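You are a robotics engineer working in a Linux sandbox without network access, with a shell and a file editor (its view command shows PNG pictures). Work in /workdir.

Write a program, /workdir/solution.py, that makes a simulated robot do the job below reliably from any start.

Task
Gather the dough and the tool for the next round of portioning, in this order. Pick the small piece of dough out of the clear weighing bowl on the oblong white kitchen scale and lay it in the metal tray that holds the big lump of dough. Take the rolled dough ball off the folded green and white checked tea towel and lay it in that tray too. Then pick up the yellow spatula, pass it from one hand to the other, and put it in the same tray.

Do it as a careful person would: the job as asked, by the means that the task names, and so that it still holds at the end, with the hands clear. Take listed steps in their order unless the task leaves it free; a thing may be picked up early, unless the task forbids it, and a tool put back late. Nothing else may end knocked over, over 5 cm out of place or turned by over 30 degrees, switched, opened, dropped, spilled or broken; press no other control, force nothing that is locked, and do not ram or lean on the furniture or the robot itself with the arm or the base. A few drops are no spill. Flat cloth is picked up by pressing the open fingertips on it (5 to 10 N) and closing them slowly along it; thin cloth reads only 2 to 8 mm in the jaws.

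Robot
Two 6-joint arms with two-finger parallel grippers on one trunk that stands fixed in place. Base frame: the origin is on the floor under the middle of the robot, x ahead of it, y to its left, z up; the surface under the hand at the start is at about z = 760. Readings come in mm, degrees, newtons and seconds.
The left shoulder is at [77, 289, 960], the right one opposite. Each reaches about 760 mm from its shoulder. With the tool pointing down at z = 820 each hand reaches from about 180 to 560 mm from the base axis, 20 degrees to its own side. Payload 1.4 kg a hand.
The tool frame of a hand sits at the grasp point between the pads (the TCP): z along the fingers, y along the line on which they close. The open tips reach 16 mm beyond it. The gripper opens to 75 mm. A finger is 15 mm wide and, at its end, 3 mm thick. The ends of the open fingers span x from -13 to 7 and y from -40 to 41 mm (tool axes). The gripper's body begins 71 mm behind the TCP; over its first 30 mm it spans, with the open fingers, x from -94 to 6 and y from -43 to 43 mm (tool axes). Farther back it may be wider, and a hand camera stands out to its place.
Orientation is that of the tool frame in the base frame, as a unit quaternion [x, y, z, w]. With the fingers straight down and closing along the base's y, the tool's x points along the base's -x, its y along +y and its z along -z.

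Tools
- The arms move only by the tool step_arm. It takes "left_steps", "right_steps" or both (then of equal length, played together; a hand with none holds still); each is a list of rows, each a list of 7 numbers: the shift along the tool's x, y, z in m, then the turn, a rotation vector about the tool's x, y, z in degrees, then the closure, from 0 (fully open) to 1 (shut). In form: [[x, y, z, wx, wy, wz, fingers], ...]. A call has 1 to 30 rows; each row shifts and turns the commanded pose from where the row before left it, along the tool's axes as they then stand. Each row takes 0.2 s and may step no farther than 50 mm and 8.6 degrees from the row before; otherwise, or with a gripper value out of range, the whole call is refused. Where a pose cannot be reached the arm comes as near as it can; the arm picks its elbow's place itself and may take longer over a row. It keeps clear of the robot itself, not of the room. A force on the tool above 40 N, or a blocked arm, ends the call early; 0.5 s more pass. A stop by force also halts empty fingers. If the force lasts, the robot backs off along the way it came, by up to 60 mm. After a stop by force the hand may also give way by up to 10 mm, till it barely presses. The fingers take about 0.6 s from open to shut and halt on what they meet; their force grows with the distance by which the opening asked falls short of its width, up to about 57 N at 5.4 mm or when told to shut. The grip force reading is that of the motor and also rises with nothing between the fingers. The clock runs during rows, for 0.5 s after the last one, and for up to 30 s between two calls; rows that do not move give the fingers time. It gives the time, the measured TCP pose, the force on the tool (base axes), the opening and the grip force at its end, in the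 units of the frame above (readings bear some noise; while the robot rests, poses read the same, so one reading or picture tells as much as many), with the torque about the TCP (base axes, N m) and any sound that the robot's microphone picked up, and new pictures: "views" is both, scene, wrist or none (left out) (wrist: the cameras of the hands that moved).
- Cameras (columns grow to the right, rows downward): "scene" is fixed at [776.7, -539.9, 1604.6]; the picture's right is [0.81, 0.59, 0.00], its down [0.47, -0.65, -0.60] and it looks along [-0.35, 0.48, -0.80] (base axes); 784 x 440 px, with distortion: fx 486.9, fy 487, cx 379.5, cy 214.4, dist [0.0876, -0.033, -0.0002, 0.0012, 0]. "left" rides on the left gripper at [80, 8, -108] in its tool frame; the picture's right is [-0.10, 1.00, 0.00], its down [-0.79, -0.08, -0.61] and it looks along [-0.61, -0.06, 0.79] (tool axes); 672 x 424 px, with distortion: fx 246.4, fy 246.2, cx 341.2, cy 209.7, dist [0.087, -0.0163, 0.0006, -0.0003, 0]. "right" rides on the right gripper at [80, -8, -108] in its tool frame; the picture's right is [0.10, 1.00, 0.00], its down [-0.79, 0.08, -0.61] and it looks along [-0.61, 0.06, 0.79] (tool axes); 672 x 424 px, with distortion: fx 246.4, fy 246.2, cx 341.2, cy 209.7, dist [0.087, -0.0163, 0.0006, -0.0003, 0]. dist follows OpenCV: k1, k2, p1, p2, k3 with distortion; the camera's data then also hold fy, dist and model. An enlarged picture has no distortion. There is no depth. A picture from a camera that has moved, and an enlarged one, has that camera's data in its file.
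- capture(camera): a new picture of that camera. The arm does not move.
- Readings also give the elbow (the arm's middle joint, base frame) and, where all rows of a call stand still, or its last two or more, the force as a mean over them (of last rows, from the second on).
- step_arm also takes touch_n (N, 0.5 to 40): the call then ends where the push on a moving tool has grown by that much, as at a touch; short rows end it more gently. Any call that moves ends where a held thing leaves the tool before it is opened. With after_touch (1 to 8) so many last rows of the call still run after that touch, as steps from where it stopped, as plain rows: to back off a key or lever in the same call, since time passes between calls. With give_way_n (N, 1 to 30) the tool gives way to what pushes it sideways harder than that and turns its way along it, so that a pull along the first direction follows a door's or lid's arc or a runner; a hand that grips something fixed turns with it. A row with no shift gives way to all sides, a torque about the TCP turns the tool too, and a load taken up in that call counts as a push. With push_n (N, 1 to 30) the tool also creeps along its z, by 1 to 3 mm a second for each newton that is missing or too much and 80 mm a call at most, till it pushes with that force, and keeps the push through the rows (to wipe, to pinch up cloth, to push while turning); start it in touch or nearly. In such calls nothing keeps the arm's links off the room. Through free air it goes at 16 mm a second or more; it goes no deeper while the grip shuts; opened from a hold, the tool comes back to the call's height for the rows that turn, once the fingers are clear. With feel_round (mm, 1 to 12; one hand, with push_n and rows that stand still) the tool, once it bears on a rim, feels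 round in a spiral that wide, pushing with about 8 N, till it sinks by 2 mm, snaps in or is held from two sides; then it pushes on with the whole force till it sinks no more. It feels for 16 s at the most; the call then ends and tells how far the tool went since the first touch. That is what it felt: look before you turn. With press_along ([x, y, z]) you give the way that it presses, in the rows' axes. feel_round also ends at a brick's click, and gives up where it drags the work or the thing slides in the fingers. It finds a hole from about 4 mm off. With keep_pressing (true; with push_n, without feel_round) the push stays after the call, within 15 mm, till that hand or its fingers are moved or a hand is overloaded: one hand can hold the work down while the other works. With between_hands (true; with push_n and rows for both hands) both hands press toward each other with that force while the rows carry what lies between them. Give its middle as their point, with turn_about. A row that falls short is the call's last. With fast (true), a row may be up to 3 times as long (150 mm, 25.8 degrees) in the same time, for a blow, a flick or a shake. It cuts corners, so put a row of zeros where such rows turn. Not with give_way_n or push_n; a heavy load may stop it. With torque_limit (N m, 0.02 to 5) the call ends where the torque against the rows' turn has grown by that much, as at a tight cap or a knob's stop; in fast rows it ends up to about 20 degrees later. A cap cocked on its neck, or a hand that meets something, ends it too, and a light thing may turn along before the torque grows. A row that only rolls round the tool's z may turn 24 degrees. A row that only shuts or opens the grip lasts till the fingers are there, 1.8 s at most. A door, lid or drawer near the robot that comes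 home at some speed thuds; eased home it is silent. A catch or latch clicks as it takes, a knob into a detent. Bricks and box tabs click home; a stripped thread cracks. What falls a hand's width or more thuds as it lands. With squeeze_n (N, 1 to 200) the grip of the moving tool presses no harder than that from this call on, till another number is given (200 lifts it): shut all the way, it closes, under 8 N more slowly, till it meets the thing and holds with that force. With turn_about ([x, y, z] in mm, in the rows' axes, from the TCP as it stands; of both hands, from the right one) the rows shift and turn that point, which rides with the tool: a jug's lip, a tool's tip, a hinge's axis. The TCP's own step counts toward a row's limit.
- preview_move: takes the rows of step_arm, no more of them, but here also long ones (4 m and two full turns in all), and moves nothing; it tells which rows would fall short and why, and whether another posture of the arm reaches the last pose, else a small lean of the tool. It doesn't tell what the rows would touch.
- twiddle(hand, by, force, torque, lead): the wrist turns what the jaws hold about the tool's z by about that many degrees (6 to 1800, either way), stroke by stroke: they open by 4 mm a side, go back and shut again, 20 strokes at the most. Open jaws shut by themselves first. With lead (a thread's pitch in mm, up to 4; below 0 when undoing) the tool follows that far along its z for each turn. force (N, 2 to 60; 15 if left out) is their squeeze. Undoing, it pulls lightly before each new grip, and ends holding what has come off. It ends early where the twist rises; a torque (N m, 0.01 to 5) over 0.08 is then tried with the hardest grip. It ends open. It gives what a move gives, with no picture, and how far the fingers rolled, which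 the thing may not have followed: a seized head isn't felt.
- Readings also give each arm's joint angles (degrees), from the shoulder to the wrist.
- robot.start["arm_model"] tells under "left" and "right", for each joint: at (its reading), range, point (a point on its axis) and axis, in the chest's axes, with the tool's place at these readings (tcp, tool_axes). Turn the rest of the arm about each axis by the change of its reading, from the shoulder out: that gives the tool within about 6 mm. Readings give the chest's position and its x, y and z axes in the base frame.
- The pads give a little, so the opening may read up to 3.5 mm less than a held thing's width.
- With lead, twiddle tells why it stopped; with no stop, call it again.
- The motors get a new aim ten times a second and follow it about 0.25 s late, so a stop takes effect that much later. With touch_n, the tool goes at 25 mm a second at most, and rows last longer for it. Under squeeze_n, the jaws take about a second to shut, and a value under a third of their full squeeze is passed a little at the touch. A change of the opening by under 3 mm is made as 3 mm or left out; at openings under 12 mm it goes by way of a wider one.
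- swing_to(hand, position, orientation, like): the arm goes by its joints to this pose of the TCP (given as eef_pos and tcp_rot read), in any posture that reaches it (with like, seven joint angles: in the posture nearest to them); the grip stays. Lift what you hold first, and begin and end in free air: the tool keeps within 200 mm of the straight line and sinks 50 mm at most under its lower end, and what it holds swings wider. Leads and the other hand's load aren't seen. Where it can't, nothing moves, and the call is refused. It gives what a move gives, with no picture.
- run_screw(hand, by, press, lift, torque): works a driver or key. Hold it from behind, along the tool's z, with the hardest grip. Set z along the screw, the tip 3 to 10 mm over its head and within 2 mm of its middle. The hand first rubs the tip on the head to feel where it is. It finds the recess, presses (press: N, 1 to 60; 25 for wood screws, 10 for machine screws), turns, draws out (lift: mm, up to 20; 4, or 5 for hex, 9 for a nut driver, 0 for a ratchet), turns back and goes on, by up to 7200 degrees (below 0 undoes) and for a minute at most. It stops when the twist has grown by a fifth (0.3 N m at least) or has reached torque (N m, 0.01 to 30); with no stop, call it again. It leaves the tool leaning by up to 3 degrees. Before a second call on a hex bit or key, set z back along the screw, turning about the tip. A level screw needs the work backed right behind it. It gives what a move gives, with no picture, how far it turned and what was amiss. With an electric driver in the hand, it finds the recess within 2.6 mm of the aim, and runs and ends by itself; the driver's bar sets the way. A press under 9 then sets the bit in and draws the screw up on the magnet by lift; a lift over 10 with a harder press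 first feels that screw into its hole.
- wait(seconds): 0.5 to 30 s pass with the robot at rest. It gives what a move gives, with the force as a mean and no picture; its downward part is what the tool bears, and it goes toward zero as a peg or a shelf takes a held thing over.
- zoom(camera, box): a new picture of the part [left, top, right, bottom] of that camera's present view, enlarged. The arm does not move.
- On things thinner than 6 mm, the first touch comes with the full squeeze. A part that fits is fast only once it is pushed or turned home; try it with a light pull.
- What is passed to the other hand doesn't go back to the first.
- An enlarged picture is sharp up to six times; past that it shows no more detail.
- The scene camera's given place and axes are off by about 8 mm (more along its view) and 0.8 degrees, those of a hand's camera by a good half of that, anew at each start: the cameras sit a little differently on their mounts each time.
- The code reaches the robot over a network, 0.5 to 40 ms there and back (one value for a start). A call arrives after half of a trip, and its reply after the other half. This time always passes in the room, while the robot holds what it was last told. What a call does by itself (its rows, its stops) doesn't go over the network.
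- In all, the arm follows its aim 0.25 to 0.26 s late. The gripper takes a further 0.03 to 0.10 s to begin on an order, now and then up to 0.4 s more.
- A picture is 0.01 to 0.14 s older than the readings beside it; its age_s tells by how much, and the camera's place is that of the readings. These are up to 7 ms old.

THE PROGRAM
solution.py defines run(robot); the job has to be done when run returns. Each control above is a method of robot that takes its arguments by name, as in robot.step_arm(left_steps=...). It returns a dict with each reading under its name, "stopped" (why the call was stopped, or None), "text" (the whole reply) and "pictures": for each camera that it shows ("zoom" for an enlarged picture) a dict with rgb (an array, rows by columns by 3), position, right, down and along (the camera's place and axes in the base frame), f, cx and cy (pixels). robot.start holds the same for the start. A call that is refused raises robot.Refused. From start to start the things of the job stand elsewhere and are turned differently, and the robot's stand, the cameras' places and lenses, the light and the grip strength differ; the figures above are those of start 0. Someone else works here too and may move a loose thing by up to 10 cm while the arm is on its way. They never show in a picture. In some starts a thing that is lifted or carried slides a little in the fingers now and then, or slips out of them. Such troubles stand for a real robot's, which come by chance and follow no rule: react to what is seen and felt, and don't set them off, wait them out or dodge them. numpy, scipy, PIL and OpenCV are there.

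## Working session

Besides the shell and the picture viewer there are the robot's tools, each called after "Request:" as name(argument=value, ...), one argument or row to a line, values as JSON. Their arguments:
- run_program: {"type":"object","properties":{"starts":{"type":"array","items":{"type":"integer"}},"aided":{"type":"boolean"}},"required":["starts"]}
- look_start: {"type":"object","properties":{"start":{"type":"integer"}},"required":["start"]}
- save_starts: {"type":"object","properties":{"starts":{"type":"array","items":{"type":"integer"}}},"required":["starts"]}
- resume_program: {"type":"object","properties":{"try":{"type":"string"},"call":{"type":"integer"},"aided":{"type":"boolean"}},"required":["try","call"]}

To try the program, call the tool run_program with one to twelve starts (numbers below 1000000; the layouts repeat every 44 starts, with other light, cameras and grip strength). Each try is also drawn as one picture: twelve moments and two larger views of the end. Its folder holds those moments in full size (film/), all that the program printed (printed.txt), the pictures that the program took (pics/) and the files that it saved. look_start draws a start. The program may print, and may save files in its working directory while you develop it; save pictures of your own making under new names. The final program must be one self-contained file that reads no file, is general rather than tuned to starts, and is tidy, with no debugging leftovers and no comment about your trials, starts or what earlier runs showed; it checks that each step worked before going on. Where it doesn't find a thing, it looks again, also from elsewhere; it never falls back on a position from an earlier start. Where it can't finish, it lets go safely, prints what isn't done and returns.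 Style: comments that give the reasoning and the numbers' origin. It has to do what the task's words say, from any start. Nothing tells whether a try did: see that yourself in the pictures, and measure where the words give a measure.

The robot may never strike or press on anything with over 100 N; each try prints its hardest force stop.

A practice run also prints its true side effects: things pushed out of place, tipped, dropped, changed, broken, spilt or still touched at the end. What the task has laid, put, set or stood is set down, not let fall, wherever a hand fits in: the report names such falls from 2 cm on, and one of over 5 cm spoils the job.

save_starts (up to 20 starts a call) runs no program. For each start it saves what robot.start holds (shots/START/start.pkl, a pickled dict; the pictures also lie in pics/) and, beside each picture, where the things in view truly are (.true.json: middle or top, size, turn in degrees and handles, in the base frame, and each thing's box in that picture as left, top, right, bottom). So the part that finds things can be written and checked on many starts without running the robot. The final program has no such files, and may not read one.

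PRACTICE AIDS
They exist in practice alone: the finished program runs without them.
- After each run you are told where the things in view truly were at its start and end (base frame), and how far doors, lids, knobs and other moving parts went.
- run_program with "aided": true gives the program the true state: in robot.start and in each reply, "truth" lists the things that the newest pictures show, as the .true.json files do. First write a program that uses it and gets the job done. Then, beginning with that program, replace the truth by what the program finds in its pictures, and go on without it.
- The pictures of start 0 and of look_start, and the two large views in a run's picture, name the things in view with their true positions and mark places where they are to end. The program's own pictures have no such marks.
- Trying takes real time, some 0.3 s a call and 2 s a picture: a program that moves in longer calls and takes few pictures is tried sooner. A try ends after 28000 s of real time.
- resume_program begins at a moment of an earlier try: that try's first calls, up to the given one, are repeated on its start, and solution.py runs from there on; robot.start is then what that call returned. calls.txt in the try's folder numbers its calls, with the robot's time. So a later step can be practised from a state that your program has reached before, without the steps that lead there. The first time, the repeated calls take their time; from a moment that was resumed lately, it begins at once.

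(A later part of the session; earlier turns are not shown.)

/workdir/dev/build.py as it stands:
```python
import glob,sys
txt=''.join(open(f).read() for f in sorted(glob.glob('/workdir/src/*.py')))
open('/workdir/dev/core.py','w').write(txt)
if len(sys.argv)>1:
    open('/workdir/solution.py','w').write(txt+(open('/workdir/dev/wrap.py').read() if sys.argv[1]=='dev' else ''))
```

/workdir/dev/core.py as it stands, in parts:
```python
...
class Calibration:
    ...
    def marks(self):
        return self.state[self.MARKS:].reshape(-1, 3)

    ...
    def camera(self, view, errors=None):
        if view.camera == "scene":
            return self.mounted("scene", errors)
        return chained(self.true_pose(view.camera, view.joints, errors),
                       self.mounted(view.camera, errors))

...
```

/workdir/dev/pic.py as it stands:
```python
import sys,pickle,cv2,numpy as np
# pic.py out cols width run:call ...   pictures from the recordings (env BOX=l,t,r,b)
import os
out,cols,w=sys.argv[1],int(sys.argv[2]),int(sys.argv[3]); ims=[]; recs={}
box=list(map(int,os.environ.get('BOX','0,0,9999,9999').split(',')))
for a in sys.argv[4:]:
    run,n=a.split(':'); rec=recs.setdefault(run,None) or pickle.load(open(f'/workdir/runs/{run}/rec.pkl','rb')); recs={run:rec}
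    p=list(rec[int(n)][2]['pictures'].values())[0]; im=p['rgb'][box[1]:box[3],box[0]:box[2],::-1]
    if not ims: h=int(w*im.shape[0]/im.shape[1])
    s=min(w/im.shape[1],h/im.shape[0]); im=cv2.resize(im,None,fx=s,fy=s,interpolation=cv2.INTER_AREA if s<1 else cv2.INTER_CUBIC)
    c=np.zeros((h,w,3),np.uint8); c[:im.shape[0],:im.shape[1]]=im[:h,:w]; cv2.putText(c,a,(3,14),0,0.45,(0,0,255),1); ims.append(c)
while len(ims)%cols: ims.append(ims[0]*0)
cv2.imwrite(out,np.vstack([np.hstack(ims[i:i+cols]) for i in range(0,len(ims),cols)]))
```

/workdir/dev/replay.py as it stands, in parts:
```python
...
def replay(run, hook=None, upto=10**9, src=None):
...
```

```bash
cd /workdir/dev; PYTHONPATH=. python /tmp/e1.py; cd ..; python dev/build.py dev; grep -n "capture" runs/043_start35/log.txt | head -20; cat dev/t_calrun.py; cat src/c_calib.py
```

```text
7:[3]    capture scene
12:[5]    capture right
16:[7]    capture right
20:[9]    capture right
31:[12]    capture left
35:[14]    capture left
39:[16]    capture left
56:[18]    capture scene
71:[20]    capture left
90:[22]    capture scene
100:[24]    capture right
129:[31]    capture scene
136:[34]    capture scene
148:[40]    capture scene
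158:[42]    capture right
169:[45]    capture right
179:[50]    capture scene
189:[52]    capture right
201:[55]    capture right
205:[57]    capture right
import sys; sys.path.insert(0,'/workdir/dev')
from replay import *
import cv2
np.set_printoptions(precision=1,suppress=True,linewidth=190)
run=sys.argv[1]; upto=int(sys.argv[2])
def hook(n,rec,G):
    if 'B' in G and not G.get('_w'):
        G['_w']=1; E=G['Eyes']; l=E.learn
        def learn(s,v):
            l(s,v); c=s.calibration
            print('learn',v.camera,len(v.paired),{k:sum(c.kinds[m]==k for m in v.paired) for k in('dough','check','ring')})
            print('   scene',c.errors('scene'))
            if v.camera!='scene':
                e=c.errors(v.camera); print('   mount',e[:6],'off',e[6:12],'give',e[12:18]*10,'base',e[18:])
            for nm in ('dough ball','spatula'):
                t,_=truth(rec,0,nm)
                if t:
                    p=np.array(t['centre']); ks=np.array(c.kinds)
                    if nm=='spatula':
                        if (ks=='ring').any(): m=(c.marks[ks=='ring'][0]*91.5+c.marks[ks=='blade'][0]*77.5)/169; print('   spat err',m-p)
                    else:
                        m=c.marks[ks=='dough']; print('   ball err',m[np.linalg.norm(m-p,axis=1).argmin()]-p)
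            G.setdefault('V',[]).append(v)
        E.learn=learn
G,rec=replay(run,hook,upto,src=sys.argv[3] if len(sys.argv)>3 else None)
c=G['B'].calibration; ims=[]
for v in G['V']:
    im=cv2.cvtColor((v.grey.clip(0,1)*255).astype('u1'),cv2.COLOR_GRAY2BGR); v.pose=c.camera(v)
    for m,p in enumerate(v.pixels(c.marks)):
        if abs(p).max()<2000: cv2.circle(im,tuple(p.astype(int)),4,(0,0,255) if m in v.paired else (255,128,0),1)
    for s in v.spots:
        p=v.pixels(v.pose[0]+v.pose[1]@s.ray*100); cv2.drawMarker(im,tuple(p.astype(int)),(0,200,0) if s.whole else (0,255,255),cv2.MARKER_CROSS,5)
    o=np.zeros((440,672,3),'u1'); o[:im.shape[0],:min(672,im.shape[1])]=im[:,:672]; ims.append(o)
ims=ims[:6]
while len(ims)%3: ims.append(ims[0]*0)
cv2.imwrite('/workdir/dev/m1.png',np.vstack([np.hstack(ims[i:i+3]) for i in range(0,len(ims),3)]))
for t in rec[0][2]['truth']:
    if t['name'] in('dough ball','spatula','dough piece') or 'tray' in t['name'] or 'towel' in t['name']: print(t['name'],t.get('centre'))

# ---------------------------------------------------------------- calibration
# A hand lies some degrees and up to 20 mm from where it is read, and the cameras sit askew.
# A Kalman filter estimates these errors together with the places of landmarks (bits of dough,
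# the towel's checks, the spatula's ends): every picture that shows some of them improves both.

GATE = 14.0                            # 99.9 % of the chi-square distribution in two dimensions

# Standard deviations. A camera's turn (3) and shift (3) on its mount come first in both.
SCENE_ERRORS = np.array([0.55] * 3 + [4.5, 4.5, 9.0])
ARM_ERRORS = np.array([0.35] * 3 + [3.0, 3.0, 7.0]
                      + [1.0, 1.0, 1.0, 3.5, 3.5, 3.5]      # joint offsets
                      + [0.0, 0.05, 0.2, 0.2, 0.0, 0.0]     # give, degrees per N m
                      + [0.5, 0.5, 0.0, 10.0, 6.0, 6.0])    # turn and shift of the arm's base
MOUNT, OFFSETS, GIVE, BASE = slice(0, 6), slice(6, 12), slice(12, 18), slice(18, 24)
USUAL_GIVE = np.array([0.0, 0.04, 0.6, 0.25, 0.0, 0.0])
PLAY = np.array([0.13] * 3 + [0.5] * 3)        # how far the gears let a hand stray at one reading
# What the model leaves out, as a drift for each 100 degrees that the joints travel.
DRIFT = np.r_[np.zeros(6), [0.05] * 3, [0.2] * 3, np.zeros(9), [0.7] * 3]


def small_pose(errors):
    return errors[3:], Rotation.from_rotvec(errors[:3], degrees=True).as_matrix()


def bearings(rays):
    """Two numbers for a ray that stay close to angles in radians all over a wide picture."""
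    return 2 * rays[..., :2] / (1 + rays[..., 2:])


def bearings_of(points, camera):
    return bearings(unit((points - camera[0]) @ camera[1]))


def pair_up(expected, cov, seen, rarity):
    """The likeliest pairing of expected bearings (n, 2; covariance cov) with seen ones (m, 2).

    Balls and checks lie in grids, so the nearest is often the wrong one. Each plausible first
    pair is therefore tried; it narrows down the others, which are then added, the best first.
    A pair scores its log odds against chance, to which rarity (n, m) adds what the spot is worth.
    """
    n = len(expected)

    def gains(mean, cov, rarity):
        blocks = cov.reshape(n, 2, n, 2)[range(n), :, range(n)] + 1e-12 * np.eye(2)
        off = seen[None] - mean[:, None]
        chi2 = np.einsum("nmi,nij,nmj->nm", off, np.linalg.inv(blocks), off)
        odds = rarity - 0.5 * (chi2 + np.linalg.slogdet(2 * np.pi * blocks)[1][:, None])
        return np.where(chi2 < GATE, odds, -np.inf)

    first, pairings = gains(expected, cov, rarity), []
    for pair in map(tuple, np.argwhere(first > -np.inf)):
        mean, left, free, odds, score, pairs = expected, cov, rarity.copy(), first, 0.0, []
        best = (-np.inf, [])
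        while odds[pair] > -np.inf:    # a poor pair may yet lead on to many good ones
            mark, spot = pair
            rows = slice(2 * mark, 2 * mark + 2)
            gain = left[:, rows] @ np.linalg.inv(left[rows, rows])
            mean = mean + (gain @ (seen[spot] - mean[mark])).reshape(n, 2)
            left = left - gain @ left[rows]
            free[mark], free[:, spot] = -np.inf, -np.inf
            score, pairs = score + odds[pair], pairs + [pair]
            best = max(best, (score, pairs))
            odds = gains(mean, left, free)
            pair = np.unravel_index(odds.argmax(), odds.shape)
        pairings.append(best)
    best, pairs = max(pairings, default=(0.0, []))
    rival = max((score for score, others in pairings
                 if len(set(others) & set(pairs)) < len(others) / 2), default=0.0)
    return pairs if best > max(rival, 0.0) + 3 else []


def rarity_of(spot):
    """The log of the solid angle that a spot has to itself among those of its kind."""
    apart = [np.linalg.norm(other.ray - spot.ray) for other in spot.view.spots
             if other.kind == spot.kind and other is not spot]
    return 2 * np.log(min(apart + [0.5]))


def slopes(function, x):
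    """The derivatives of a function's result by each entry of x, along a new last axis."""
    value = function(x)
    return np.stack([function(x + step) - value for step in 1e-3 * np.eye(len(x))], -1) / 1e-3


class Calibration:
    PARTS = {"scene": slice(0, 6), "left": slice(6, 30), "right": slice(30, 54)}
    MARKS = 54                         # where the landmarks' places begin in the state

    def __init__(self, start):
        self.state = np.zeros(self.MARKS)
        self.cov = np.diag(np.r_[SCENE_ERRORS, ARM_ERRORS, ARM_ERRORS] ** 2)
        self.last_joints = {hand: joints_read(start, hand) for hand in SIDE}
        self.mount = {name: camera_pose(picture) for name, picture in start["pictures"].items()}
        for hand, q in self.last_joints.items():
            self.mount[hand] = chained(undone(forward_kinematics(hand, q)), self.mount[hand])
        self.kinds, self.sizes, self.blurs = [], [], []      # one entry for each landmark

    @property
    def marks(self):
        return self.state[self.MARKS:].reshape(-1, 3)

    def errors(self, name):
        return self.state[self.PARTS[name]]

    def doubt(self, hand):
        """How uncertain the wrist's offsets still are, in degrees."""
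        return np.sqrt(self.cov.diagonal()[self.PARTS[hand]][OFFSETS][3:].max())

    @staticmethod
    def base_error(hand, errors):
        shift, rot = small_pose(errors[BASE])
        return shift + arm_base(hand) - rot @ arm_base(hand), rot

    @staticmethod
    def joint_error(q, errors):
        return errors[OFFSETS] + (USUAL_GIVE + errors[GIVE]) * gravity_torques(q)

    def true_pose(self, hand, q, errors=None):
        """Where the hand really is when its joints read q."""
        errors = self.errors(hand) if errors is None else errors
        return chained(self.base_error(hand, errors),
                       forward_kinematics(hand, q + self.joint_error(q, errors)))

    def joints_for(self, hand, pose):
        """What the joints read when the hand is really at a pose (or at each of a stack)."""
        errors = self.errors(hand)
        true = inverse_kinematics(hand, chained(undone(self.base_error(hand, errors)), pose))
        return true - self.joint_error(true - self.joint_error(true, errors), errors)

    def mounted(self, name, errors=None):
        """A camera's pose on its hand, or the scene camera's in the room."""
        errors = self.errors(name) if errors is None else errors
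        return chained(self.mount[name], small_pose(errors[MOUNT]))

    def camera(self, view, errors=None):
        if view.camera == "scene":
            return self.mounted("scene", errors)
        return chained(self.true_pose(view.camera, view.joints, errors),
                       self.mounted(view.camera, errors))

    def add_mark(self, spot, level, level_error):
        """Make a landmark of a spot whose level is known; sight() then has to pin it down."""
        self.state = np.r_[self.state, spot.at(level)]
        self.cov = np.pad(self.cov, (0, 3))
        self.cov[-3:, -3:] = np.diag([50.0, 50.0, level_error]) ** 2
        self.kinds.append(spot.kind)
        self.sizes.append(spot.size(level))
        # The middle of a ball shows alike from all sides, that of other things within 1 mm.
        self.blurs.append(0.4 if spot.kind == "dough" and spot.slimness < 1.15 else 1.0)
        return len(self.kinds) - 1

    def forget(self, mark):
        self.kinds[mark] = None

    def plausible(self, jacobian, noise, surprise):
        cov = jacobian @ self.cov @ jacobian.T + noise
        return surprise @ np.linalg.solve(cov, surprise) < GATE * len(surprise) / 2

    def corrected(self, jacobian, noise, surprise):
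        """The Kalman step: the new state and covariance."""
        cov = jacobian @ self.cov @ jacobian.T + noise
        gain = np.linalg.solve(cov, jacobian @ self.cov).T
        return self.state + gain @ surprise, self.cov - gain @ cov @ gain.T

    def expect(self, view, state):
        """The landmarks' bearings, linearised at a state: values, Jacobian and noise."""
        part, marks = self.PARTS[view.camera], state[self.MARKS:].reshape(-1, 3)
        camera, n = self.camera(view, state[part]), len(marks)
        by_errors = slopes(lambda e: bearings_of(marks, self.camera(view, e)).ravel(), state[part])
        by_places = slopes(lambda shift: bearings_of(marks + shift, camera), np.zeros(3))
        jacobian = np.zeros((2 * n, len(state)))
        jacobian[:, part], jacobian[:, self.MARKS:] = by_errors, block_diag(*by_places)
        play = by_errors[:, MOUNT] * PLAY * (view.camera != "scene")
        blur = np.hypot(self.blurs / np.linalg.norm(marks - camera[0], axis=1), 0.4 / view.f)
        expected = bearings_of(marks, camera) + (jacobian @ (self.state - state)).reshape(n, 2)
        return expected, jacobian, play @ play.T + np.diag(np.repeat(blur, 2) ** 2)

    def sight(self, view, given=None):
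        """Take in a view's spots, paired with landmarks as given or else as is likeliest."""
        spots = list(given.values()) if given else [s for s in view.spots if s.whole]
        if not spots or not self.kinds:
            return
        if view.camera != "scene":
            part = np.arange(self.MARKS)[self.PARTS[view.camera]]
            travel = np.linalg.norm(view.joints - self.last_joints[view.camera])
            self.cov[part, part] += DRIFT ** 2 * travel / 100
            self.last_joints[view.camera] = view.joints
        view.pose = self.camera(view)
        away = self.marks - view.pose[0]
        sizes = np.outer(np.linalg.norm(away, axis=1), [s.radius for s in spots])
        allowed = np.array([[s.kind == kind and (kind != "dough" or 0.8 < size / own < 1.25)
                             for s, size in zip(spots, row)]
                            for kind, own, row in zip(self.kinds, self.sizes, sizes)])
        allowed &= (unit(away) @ view.pose[1][:, 2] > 0.3)[:, None]
        rarity = np.where(allowed, [rarity_of(spot) for spot in spots], -np.inf)
        seen, state = bearings(np.array([s.ray for s in spots])), self.state
        unsure = view.camera != "scene" and self.doubt(view.camera) > 2.5
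        for _ in range(3 if unsure else 2):    # a hand's first picture may be 8 degrees off
            expected, jacobian, noise = self.expect(view, state)
            pairs = [(mark, i) for i, mark in enumerate(given)] if given else pair_up(
                expected, jacobian @ self.cov @ jacobian.T + noise, seen, rarity)
            # Until a hand's errors are known, balls and checks have to be five to be told
            # apart. The spatula's ends can't be mistaken, so they count three each.
            proof = sum(1 if spots[i].kind in ("dough", "check") else 3 for _, i in pairs)
            if proof < (5 if unsure and not given else 1):
                return
            marks, which = np.array(pairs).T
            rows = (2 * marks[:, None] + [0, 1]).ravel()
            step = jacobian[rows], noise[np.ix_(rows, rows)], (seen[which] - expected[marks]).ravel()
            if given and not self.plausible(*step):
                return
            state, cov = self.corrected(*step)
        self.state, self.cov = state, cov
        view.paired.update({mark: spots[i] for mark, i in pairs})
        view.pose = self.camera(view)

    def sight_own(self, hand, point, ray):
        """Take in the ray on which a hand's camera sees a point of that same hand."""
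        def expected(errors):
            return bearings_of(point, self.mounted(hand, errors))

        jacobian = np.zeros((2, len(self.state)))
        jacobian[:, self.PARTS[hand]] = slopes(expected, self.errors(hand))
        noise = np.eye(2) * 0.003 ** 2         # three quarters of a pixel
        surprise = bearings(ray) - expected(self.errors(hand))
        if self.plausible(jacobian, noise, surprise):
            self.state, self.cov = self.corrected(jacobian, noise, surprise)
```

```bash
cd /workdir; sed -n 1,60p runs/043_start35/log.txt | grep -v " step \|miss" | cut -c1-200; timeout 300 python dev/t_calrun.py 043_start35 17 2>&1 | tail -50
```

```text
[3]    capture scene
[3] learn ('scene', 36, 25, 25, [3.5, 3.5]) (0.1s)
[5]    capture right
[7]    capture right
[9]    capture right
[9] learn ('right', 30, 21, 27, [3.5, 1.21]) (0.2s)
[9] learn ('right', 26, 19, 27, [3.5, 1.13]) (0.1s)
[9] learn ('right', 29, 18, 28, [3.5, 1.0]) (0.1s)
[9] learn ('right', 29, 16, 29, [3.5, 0.94]) (0.0s)
[12]    capture left
[14]    capture left
[16]    capture left
[16] learn ('left', 24, 17, 30, [1.28, 0.94]) (0.2s)
[16] learn ('left', 25, 16, 30, [1.12, 0.94]) (0.0s)
[16] learn ('left', 23, 14, 30, [0.99, 0.94]) (0.1s)
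[16] learn ('left', 14, 10, 33, [0.94, 0.94]) (0.0s)
[16] fit tray scene reach 125 -> [624. 169.   4.] 0.37  (1.0s)
[16] fit tray right reach 125 -> [602.  182.    2.5] 0.34  (0.8s)
[16] fit tray right reach 125 -> [631.  150.   71.5] 0.25  (0.7s)
[16] fit tray right reach 125 -> [614.  154.    4.5] 0.23  (0.9s)
[16] fit tray right reach 125 -> [605.  171.    4.5] 0.30  (0.6s)
[16] fit tray left reach 125 -> [596.  314.   -1.5] 0.20  (0.7s)
[16] fit tray left reach 125 -> [596.  167.    2.5] 0.27  (0.7s)
[16] fit tray left reach 125 -> [603. 169.   3.] 0.36  (0.7s)
[16] fit tray left reach 125 -> [609. 169.   2.] 0.35  (0.7s)
[18]    capture scene
[18] look ('scene', 34, 23) (0.1s)
[18] fit tray scene reach 125 -> [624. 169.   4.] 0.37  (0.6s)
[18] fit tray right reach 125 -> [602.  182.    2.5] 0.34  (0.6s)
[18] fit tray right reach 125 -> [631.  150.   71.5] 0.25  (0.6s)
   spat err [-4.1  0.3 -0.7]
learn right 19 {'dough': 2, 'check': 15, 'ring': 1}
   scene [-0.3  0.3 -0.1  0.3 -2.3  1.2]
   mount [-0.  -0.   0.1 -1.   1.  -1.3] off [ 0.3 -0.6 -0.6  1.9 -1.1  0.9] give [ 0.  -0.1 -1.1  0.1  0.   0. ] base [-0.  -0.2  0.   8.9  0.4  4.3]
   ball err [-4.  -0.2  0.3]
   spat err [-5.9 -1.6 -0.8]
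learn right 18 {'dough': 2, 'check': 14, 'ring': 1}
   scene [-0.3  0.5  0.1  0.4 -2.1  0.7]
   mount [-0.2  0.   0.1 -1.1  0.5 -1.4] off [ 0.7 -0.5 -0.5  2.2 -0.7  0.4] give [ 0.  -0.2 -0.8  0.4  0.   0. ] base [ 0.1 -0.3  0.  11.1 -0.8  4.2]
   ball err [-6.   1.8  0.1]
   spat err [-7.   0.9 -0.9]
learn right 16 {'dough': 2, 'check': 14, 'ring': 0}
   scene [-0.3  0.4  0.2  0.4 -2.3  0. ]
   mount [-0.1  0.1  0.1 -1.3  0.7 -1.3] off [ 0.8 -0.5 -0.5  2.2 -0.9  0.2] give [ 0.  -0.2 -0.9  0.3  0.   0. ] base [ 0.1 -0.3  0.  11.  -0.9  4.7]
   ball err [-5.8  1.6  0.1]
   spat err [-6.7  1.  -1. ]
learn left 17 {'dough': 4, 'check': 13, 'ring': 0}
   scene [-0.3  0.5  0.1  0.7 -2.8  1.7]
   mount [ 0.1  0.2 -0.3  4.9 -2.7 -6.3] off [ 0.4 -0.4 -0.3  1.3 -0.4 -0.3] give [ 0.  -0.1 -0.6  0.   0.   0. ] base [-0.1 -0.   0.   5.3  1.7  3.4]
   ball err [-7.   0.8  0.3]
   spat err [-7.8 -0.1 -1. ]
learn left 16 {'dough': 2, 'check': 14, 'ring': 0}
   scene [-0.2  0.5  0.1  0.8 -2.6 -0.9]
   mount [ 0.1  0.2 -0.3  4.9 -2.7 -6.5] off [ 0.5 -0.5 -0.6  2.1 -0.8 -0.7] give [ 0.  -0.1 -0.8  0.9  0.   0. ] base [-0.  -0.2  0.   6.1  2.4  3.8]
   ball err [-7.9 -0.7  0.4]
   spat err [-9.  -0.8 -1. ]
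learn left 14 {'dough': 3, 'check': 11, 'ring': 0}
   scene [-0.2  0.5  0.1  0.8 -2.6 -0.1]
   mount [ 0.1  0.2 -0.2  4.8 -2.7 -6.6] off [ 0.5 -0.5 -0.7  2.1 -0.8 -0.6] give [ 0.  -0.1 -0.8  0.9  0.   0. ] base [-0.1 -0.2  0.   6.4  2.8  2.9]
   ball err [-7.8 -0.7  0.4]
   spat err [-9. -1. -1.]
learn left 10 {'dough': 7, 'check': 3, 'ring': 0}
   scene [-0.2  0.5  0.1  0.9 -2.6 -2.6]
   mount [ 0.   0.3 -0.2  4.5 -2.9 -6.7] off [ 0.5 -0.6 -0.6  2.5 -1.5 -0.5] give [ 0.  -0.2 -1.   0.7  0.   0. ] base [ 0.1 -0.6  0.   7.7  2.9  1.7]
   ball err [-8.7 -1.6  0.5]
   spat err [-10.2  -1.3  -1. ]
dough piece [693.0, -386.0, 812.0]
work tray None
dough ball [430.0, -280.0, 786.0]
spatula [331.0, -48.0, 763.0]
work tray [658.0, -131.0, 774.0]
folded tea towel [405.0, -255.0, 768.0]
dough ball [564.0, 97.0, 773.0]
dough ball [612.0, 94.0, 774.0]
dough piece [667.0, -147.0, 773.0]
dough ball [624.0, 47.0, 774.0]
dough ball [611.0, 145.0, 772.0]
dough piece [651.0, -71.0, 770.0]
dough piece [687.0, -176.0, 771.0]
dough ball [611.0, 189.0, 774.0]
```

View /workdir/dev/m1.png

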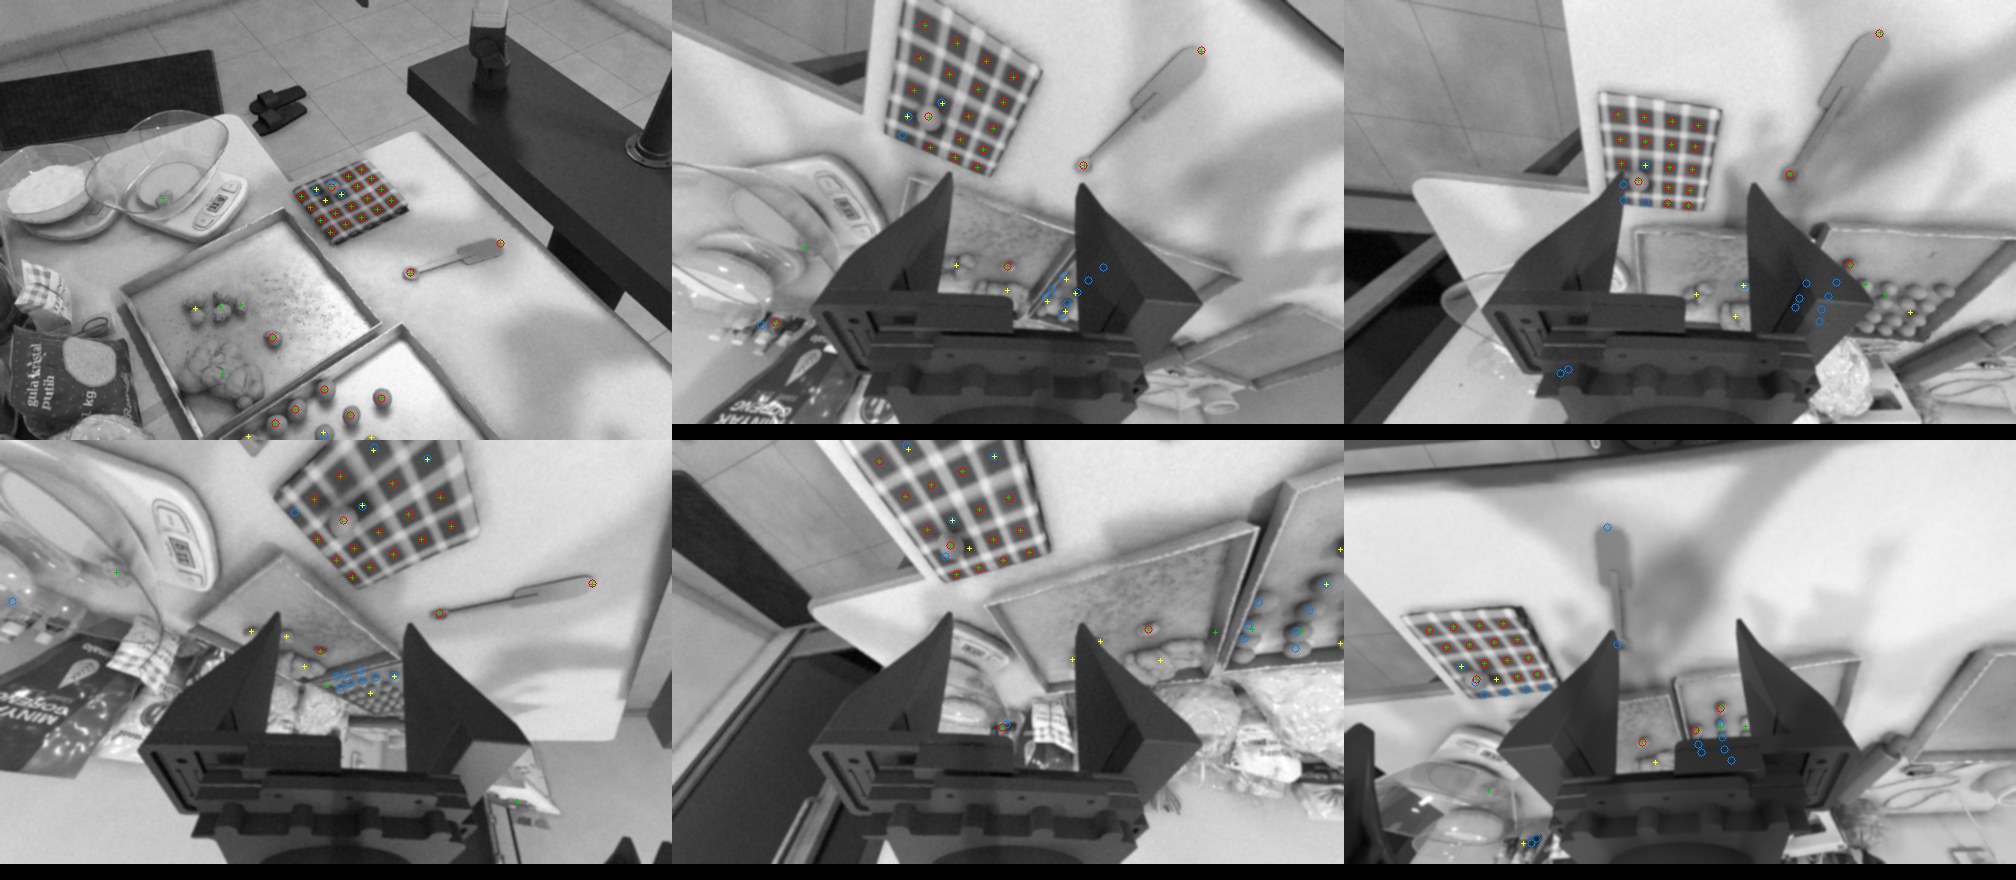

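```bash
cd /workdir; sed -n 60,100p runs/043_start35/log.txt | grep -v " step \|miss" | cut -c1-160 | grep -v "tray right\|tray left"; python dev/pic.py dev/m2.png 2 784 043_start35:3 043_start35:24 043_start35:42 043_start35:45; cat src/d_find.py | sed -n 1,100p
```

```text
[18] fit tray scene reach 125 -> [625. 170.   4.] 0.37  (0.6s)
[20]    capture left
[20] look ('left', 16, 9) (0.1s)
[20] fit tray scene reach 125 -> [ 649.  -131.     3.5] 0.80  (0.7s)
[20] fit tray scene reach 125 -> [621.5 168.7   3. ] 0.37  (0.7s)
[20] fit tray scene reach 125 -> [624.5 169.7   4. ] 0.37  (0.6s)
[20] fit bowl scene reach 85 -> [ 661.1 -427.9   37. ] 0.67 [('weighing bowl', [672.0, -429.0, 833.0], -144.0)] (0.6s)
[20] plan_pass left give [ 1.  -0.  12.5] take [44.5 -0.  -8.6] meet [ 450. -120.  930.] (0.7s)
[22]    capture scene
[22] look ('scene', 34, 23) (0.1s)
[22] fit bowl scene reach 100 -> [ 662.1 -428.9   36.5] 0.66 [('weighing bowl', [672.0, -429.0, 833.0], -144.0)] (0.6s)
[22] plan_dough_grip inf  radius 13.0 focus [0. 0. 0.] (0.0s)
[22] plan_dough_place 7.6 left [599.  -50.2 783.6] tilt 40 q [-34.  71.  43.  21.   1.   1.] held [-0.5  0.   9. ] (0.0s)
[22] plan_dough_grip 2.6 right [ 679.8 -385.1  823.7] tilt 36 q [-10.  66.  42.  31.   6.  -2.] radius 13.0 focus [0. 0. 0.] crowd 0.0 open 40 (0.1s)
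[22] plan_dough_place 2.4 right [ 629.7 -212.7  784.9] tilt 25 q [ 8. 66. 48. 36.  1. -1.] held [-0.5  0.   9. ] (0.0s)
[24]    capture right

# ---------------------------------------------------------------- the things and their shapes
# Sizes are measured from top-down pictures. A thing that lies level has a "lie": x, y and yaw.

def level_pose(lie, z):
    return np.array([lie[0], lie[1], z]), turn(Z, lie[2])


def own_plane(lie, points):
    """The x and y of points in a level thing's own frame."""
    return ((points[..., :2] - lie[:2]) @ turn(Z, lie[2])[:2, :2]).T


# The spatula's frame: the origin in the middle of its length, x toward the ring, z up.
SPATULA_LEVEL = TABLE + 3.5            # the handle is 7 thick and 11.6 wide
SPATULA_ENDS = np.array([[-91.5, 0, -2.0], [77.5, 0, 0]])     # blade's tip, ring's middle
SPATULA = np.vstack([block((-91, -17), (-20, 20), (-3.5, 0)), block((-17, 65), (-6, 6), (-3.5, 3.5)),
                     block((65, 91), (-12, 12), (-3.5, 3.5))])


def off_spatula(origin, rays):
    """By how much rays from one origin (all in the spatula's frame) miss it; below 0 they hit."""
    def crossing(z):
        return (origin + rays * (z - origin[2]) / rays[:, 2:]).T[:2]

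    def off_box(x, y, start, end, half_width, corner):
        x, y = abs(x - (start + end) / 2) - (end - start) / 2 + corner, abs(y) - half_width + corner
        return np.hypot(x.clip(0), y.clip(0)) + np.maximum(x, y).clip(None, 0) - corner

    misses = []
    for face in (-1, 1):
        x, y = crossing(-2 + 1.3 * face)
        misses.append(off_box(x, y, -91.5, -16.5, 20, np.where(x < -55, 15, 5)))
        misses.append(off_box(*crossing(3.5 * face), -41, 66, 5.8, 0))
        x, y = crossing(1.5 * face)
        misses.append(abs(np.hypot(x - 77.5, y) - 10.4) - 3.1)
    return np.min(misses, 0)


def yellow_outline(view, keep):
    """Rays through the edge of the yellow patches, where keep(rays) holds and nothing cuts them."""
    edge = view.yellow & ~ndimage.binary_erosion(view.yellow)
    rows, columns = np.nonzero(edge & ~ndimage.binary_dilation(view.hidden, iterations=2))
    if not len(rows):
        return np.zeros((0, 3))
    rays = view.rays(np.column_stack([columns, rows]))
    rays = rays[keep(rays)]
    return rays[::len(rays) // 400 + 1]


def fit_spatula(outlines, guess, play):
    """Fit the spatula to outlines [(view, rays)], near a guess and within play (3 turns, 3 shifts).

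    Returns the pose and the share of the outline that it explains.
    """
    def misses(x):
        pose = chained(guess, small_pose(x[:6] * play))
        out = []
        for view, rays in outlines:
            origin, rot = chained(undone(pose), view.pose)
            pixel = np.linalg.norm(origin) / view.f
            out.append(off_spatula(origin, rays @ rot.T) / pixel + 0.7 + 0.25 * x[6])
        return np.concatenate(out)

    def weighed(x, width):
        # The edges of things in front of it fall inside the outline, so big misses count little.
        # Neighbouring pixels err alike, so each counts as a third.
        miss = misses(x)
        return np.r_[np.sign(miss) * width * np.sqrt(np.log1p((miss / width) ** 2)) / 3, x]

    x = np.zeros(7)                    # the last is by how much blur has fattened the patch
    for width in (6.0, 1.0):
        x = least_squares(weighed, x, args=(width,), max_nfev=25, ftol=1e-4).x
    return chained(guess, small_pose(x[:6] * play)), np.mean(abs(misses(x)) < 2)


def find_spatula(view, level=SPATULA_LEVEL, play=(1, 1, 20, 30, 30, 3)):
    """The pose of the spatula, lying about level, or None."""
    labels, _ = ndimage.label(ndimage.binary_dilation(view.yellow, iterations=2))
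    found = ndimage.value_indices(labels * view.yellow, ignore_value=0).values()
    for rows, columns in sorted(found, key=lambda patch: -len(patch[0]))[:2]:
        points = view.on_level(view.rays(np.column_stack([columns, rows])), level)
        middle = points.mean(0)
        axis = np.linalg.svd(points - middle, full_matrices=False)[2][0]
        along = (points - middle) @ axis
        rays = yellow_outline(view, lambda r: np.linalg.norm(
            view.on_level(r, level) - middle, axis=1) < 170)
        if len(rays) < 50 or not 70 < np.ptp(along) < 260:
            continue
        # Either end may be the blade, and either may be hidden.
        fits = [fit_spatula([(view, rays)], (middle + axis * (end - 91 * np.sign(end)),
                                             turn(Z, atan2(axis[1], axis[0]) + flip)), np.array(play))
                for flip in (0, 180)
                for end in (along.min(), along.max())[:1 if np.ptp(along) > 170 else 2]]
        pose, share = max(fits, key=lambda fit: fit[1])
        if share > 0.75:
            return pose
    return None
```

View /workdir/dev/m2.png

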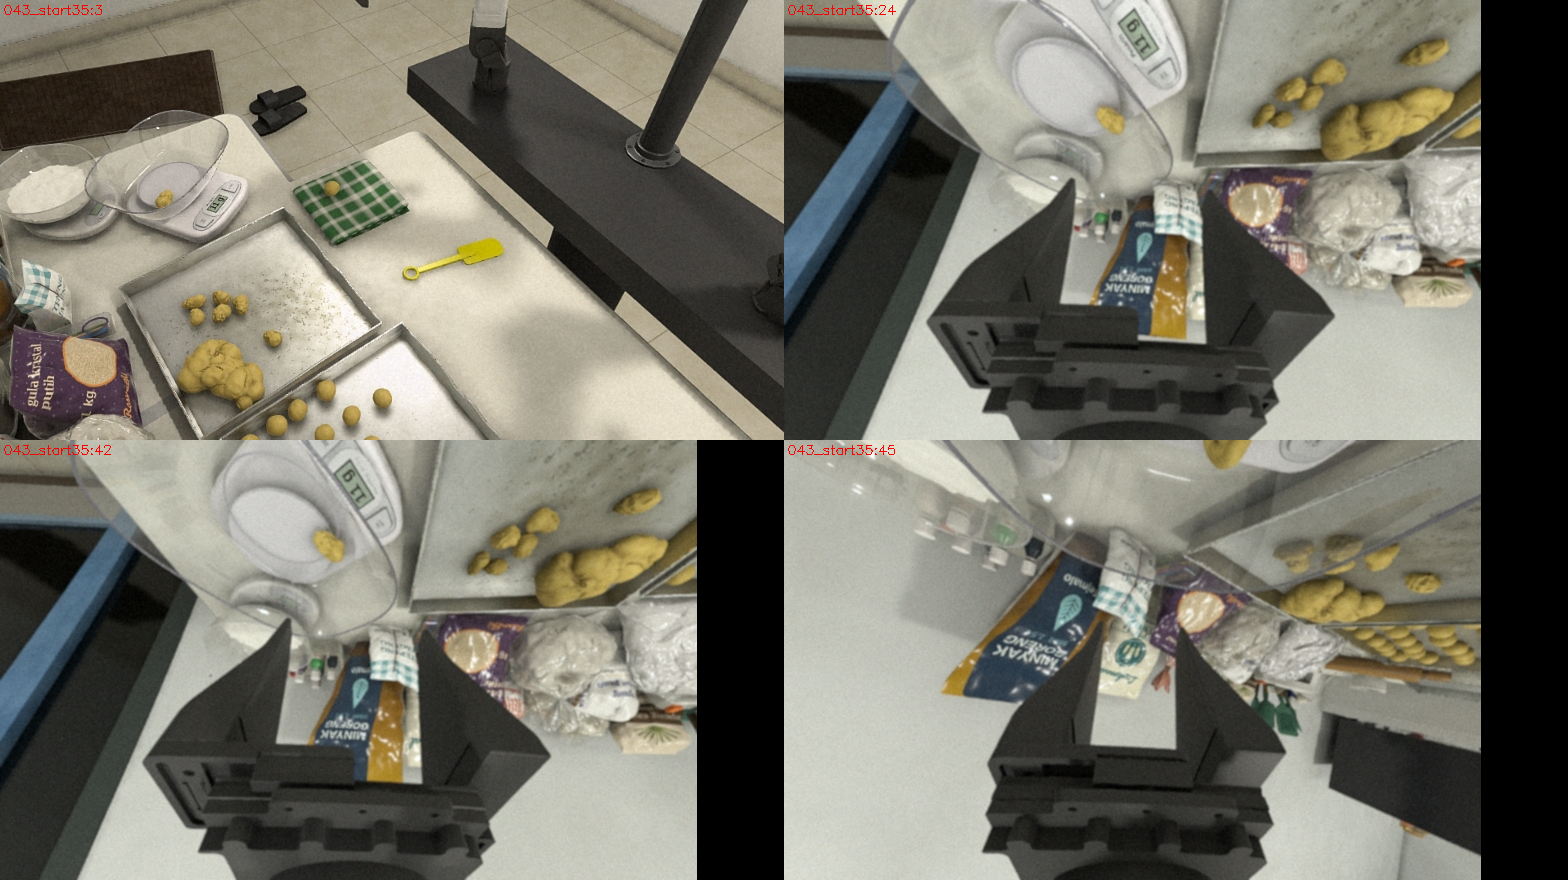

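```bash
cd /workdir; sed -n 100,165p src/d_find.py; cat dev/replay.py
```

```text
class Rim:
    """The outline of a tray's or bowl's rim: a superellipse of some power at some level."""

    def __init__(self, half_length, half_width, power, level):
        self.half, self.power, self.level = np.array([half_length, half_width]), power, level
        angles = np.arange(0, 360, 2.5)
        points = np.array([cos(angles), sin(angles)])
        self.points = (points / self.share(*points)).T
        dx, dy = (np.roll(self.points, 1, 0) - np.roll(self.points, -1, 0)).T
        self.normals = atan2(dx, -dy)
        self.period = 90 if half_length == half_width else 180

    def share(self, x, y):
        """How far out points of its own plane lie: 0 in the middle, 1 at the rim."""
        return (abs(x / self.half[0]) ** self.power
                + abs(y / self.half[1]) ** self.power) ** (1 / self.power)

    def edges(self, views, around, reach):
        """A top-down map (1 mm) of the edges at the rim's level: e ** (2i * their direction)."""
        x, y = np.meshgrid(*[np.arange(-reach, reach + 1.0)] * 2, indexing="ij")
        points = np.stack([x + around[0], y + around[1], 0 * x + self.level], -1)
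        total, count = 0, 0
        for view in views:
            image = np.log(view.sample(view.grey, points) + 0.1)
            gx, gy = (ndimage.gaussian_filter(image, 1.0, order=o) for o in ((1, 0), (0, 1)))
            edge = ndimage.gaussian_filter((gx + 1j * gy) ** 2, 1.3)
            # Faint edges count nearly as much as strong ones; 1 % of brightness per mm is half.
            shown = ndimage.binary_erosion(view.shows(points), iterations=3)
            total, count = total + shown * edge / (abs(edge) + 0.01 ** 2), count + shown
        return total / np.maximum(count, 1)

    def fit(self, views, inside, reach):
        """The lie, within reach of a point, at which most of the rim shows, and how much (0 to 1)."""
        span = int(reach + np.linalg.norm(self.points, axis=1).max()) + 15
        edges = self.edges(views, inside, span)

        def best(image, shifts, yaws):
            scores = []
            for yaw in yaws:
                points = self.points @ turn(Z, yaw)[:2, :2].T
                x, y = np.rint(shifts.T[:, :, None] + points.T[:, None] + span).astype(int)
                agreement = (image[x, y] * np.exp(-2j * np.radians(self.normals + yaw))).real
                scores.append((agreement * abs(agreement) ** 2).mean(1))
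            scores = np.array(scores)
            return [(scores[i, j], shifts[j], yaws[i]) for i, j in enumerate(scores.argmax(1))]

        def square(half, step):
            return np.column_stack(combinations(*[np.arange(-half, half + 0.1, step)] * 2))

        rough = best(ndimage.gaussian_filter(edges, 1.5), square(reach, 4), range(0, self.period, 3))
        fine = [fit for _, shift, yaw in sorted(rough, key=lambda fit: -fit[0])[:6]
                for fit in best(edges, shift + square(4, 1), yaw + np.arange(-1.5, 2, 0.5))]
        score, shift, yaw = max(fine, key=lambda fit: fit[0])
        return np.r_[inside[:2] + shift, yaw], score

    def follow(self, views, lie, reach):
        """Fit it near a lie. Of the yaws that look alike, this gives the nearest."""
        found, score = self.fit(views, lie, reach)
        found[2] -= self.period * round((found[2] - lie[2]) / self.period)
        return found, score


TRAY = Rim(144.0, 144.0, 30, TABLE + 27)
BOWL = Rim(124.0, 90.5, 2.8, TABLE + 104)

"""replay(run, hook): run the run's own solution.py on its recorded replies; hook(n, name, kwargs, reply, G) after each call"""
import pickle, sys, numpy as np, io, contextlib
class Done(BaseException): pass
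def replay(run, hook=None, upto=10**9, src=None):
    rec=pickle.load(open(f'/workdir/runs/{run}/rec.pkl','rb'))
    txt=open(src or f'/workdir/runs/{run}/solution.py').read().split('# ======== development only')[0]
    G={'__name__':'sol'}; exec(compile(txt,'sol','exec'),G)
    init=G['Bench'].__init__
    def bi(s,robot): G['B']=s; init(s,robot)
    G['Bench'].__init__=bi
    di=G['Dough'].__init__
    def dd(s,*a,**k): G.setdefault('D',[]).append(s); di(s,*a,**k)
    G['Dough'].__init__=dd
    class R:
        Refused=type('Refused',(Exception,),{}); start=rec[0][2]; n=0
        def __getattr__(s,name):
            def call(**k):
                if hook: hook(s.n,rec,G)      # state after call n
                s.n+=1
                if s.n>upto or s.n>=len(rec): raise Done
                assert rec[s.n][0]==name,(s.n,name,rec[s.n][0])
                return rec[s.n][2]
            return call
    try: G['run'](R())
    except Done: pass
    return G,rec
def truth(rec,n,name,near=None):
    for i in range(n,-1,-1):
        ts=[t for t in rec[i][2].get('truth') or [] if t['name']==name and 'centre' in t]
        if near is not None: ts=[t for t in ts if np.linalg.norm(np.array(t['centre'])-near)<40]
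        if ts: return ts[0],i
    return None,None
```

```bash
cd /workdir; cat > dev/t_pairs.py <<'EOF'
import sys; sys.path.insert(0,'/workdir/dev')
from replay import *
np.set_printoptions(precision=1,suppress=True,linewidth=190)
run=sys.argv[1]; lo=int(sys.argv[2]); upto=int(sys.argv[3]); N=[0]
def hook(n,rec,G):
    N[0]=n
    if 'B' in G and not G.get('_w'):
        G['_w']=1; C=G['Calibration']; s0=C.sight
        def sight(s,v,given=None):
            p0=s.camera(v); before=set(v.paired); s0(s,v,given); p1=s.camera(v)
            if N[0]+1>=lo and v.camera!='scene':
                new=[m for m in v.paired if m not in before]
                print(N[0]+1,v.camera,'given' if given else '',len(new),'cam moved',p1[0]-p0[0],G['Rotation'].from_matrix(p1[1]@p0[1].T).as_rotvec(degrees=True), [(m,s.kinds[m],s.marks[m].round().tolist()) for m in new] if len(new)<5 else '')
        C.sight=sight
G,rec=replay(run,hook,upto,src=sys.argv[4] if len(sys.argv)>4 else None)
c=G['B'].calibration
for i,(m,k) in enumerate(zip(c.marks,c.kinds)):
    if i>=24: print(i,k,m,np.sqrt(c.cov.diagonal()[54+3*i:57+3*i]))
EOF
timeout 400 python dev/t_pairs.py 043_start35 9 60
```

```text
9 right  19 cam moved [ 6.7 -5.6 11.9] [-0.2 -0.6  1.5] 
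9 right given 2 cam moved [0. 0. 0.] [0. 0. 0.] [(25, 'check', [413.0, -303.0, 768.0]), (26, 'check', [1066.0, -459.0, 768.0])]
9 right  19 cam moved [-0.1  3.1  2.3] [-0.9  0.2 -0.3] 
9 right  17 cam moved [ 0.3  1.5 -1.5] [0.8 0.5 0.1] 
9 right given 1 cam moved [0. 0. 0.] [0. 0. 0.] [(27, 'check', [443.0, -304.0, 768.0])]
9 right  15 cam moved [0.2 0.  0.9] [ 0.1 -0.2 -0. ] 
9 right given 1 cam moved [0. 0. 0.] [0. 0. 0.] [(28, 'check', [1084.0, -493.0, 768.0])]
16 left  16 cam moved [ 5.1  5.2 10.7] [-0.3  0.4  0.2] 
16 left given 1 cam moved [0. 0. 0.] [0. 0. 0.] [(29, 'check', [407.0, -271.0, 768.0])]
16 left  16 cam moved [-0.   3.   2.8] [ 0.4  0.3 -0.4] 
16 left  14 cam moved [-0.3  0.4  0. ] [-0.  -0.1  0.1] 
16 left  7 cam moved [-0.3 -1.1  2.6] [-0.5 -0.3 -0.3] 
16 left given 3 cam moved [0. 0. 0.] [0. 0. 0.] [(30, 'dough', [733.0, 117.0, 774.0]), (31, 'dough', [646.0, 99.0, 774.0]), (32, 'dough', [690.0, 103.0, 774.0])]
20 left  9 cam moved [ 0.7 -0.3  0.5] [-0.  -0.2  0.1] 
24 right  0 cam moved [0. 0. 0.] [0. 0. 0.] []
24 right given 1 cam moved [0. 0. 0.] [0. 0. 0.] [(33, 'dough', [736.0, -392.0, 814.0])]
42 right  0 cam moved [0. 0. 0.] [0. 0. 0.] []
42 right given 1 cam moved [0. 0. 0.] [0. 0. 0.] [(34, 'dough', [716.0, -387.0, 814.0])]
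the piece of dough: it has been moved
52 right  0 cam moved [0. 0. 0.] [0. 0. 0.] []
52 right given 1 cam moved [0. 0. 0.] [0. 0. 0.] [(35, 'dough', [663.0, -381.0, 814.0])]
55 right given 1 cam moved [ 0.  -0.  -0.5] [ 0.  0. -0.] [(35, 'dough', [663.0, -381.0, 814.0])]
57 right given 1 cam moved [0.1 0.1 0.4] [0.1 0.1 0. ] [(35, 'dough', [662.0, -380.0, 814.0])]
59 right given 1 cam moved [-0.   0.1 -0.5] [0.  0.1 0. ] [(35, 'dough', [661.0, -380.0, 814.0])]
24 ring [397.8 -63.  762.5] [4.5 3.7 0.7]
25 check [ 407.1 -307.6  767.9] [5.  3.9 1.2]
26 check [1054.6 -466.7  768. ] [12.6  7.2  2. ]
27 check [ 441.6 -306.6  768. ] [5.4 4.2 2. ]
28 check [1079.7 -493.3  768. ] [16.9  9.9  2. ]
29 check [ 406.  -273.4  767.8] [5.1 4.3 1.9]
30 dough [733.  118.  773.5] [5.1 4.4 1. ]
31 dough [646.8  99.4 773.5] [4.6 4.2 1. ]
32 dough [690.4 103.9 773.5] [4.8 4.3 1. ]
33 None [ 734.6 -391.3  813.5] [7.8 5.8 2.5]
34 None [ 714.4 -385.8  813.5] [7.6 5.7 2.5]
35 dough [ 660.7 -379.5  814.2] [6.2 5.4 2.1]
```

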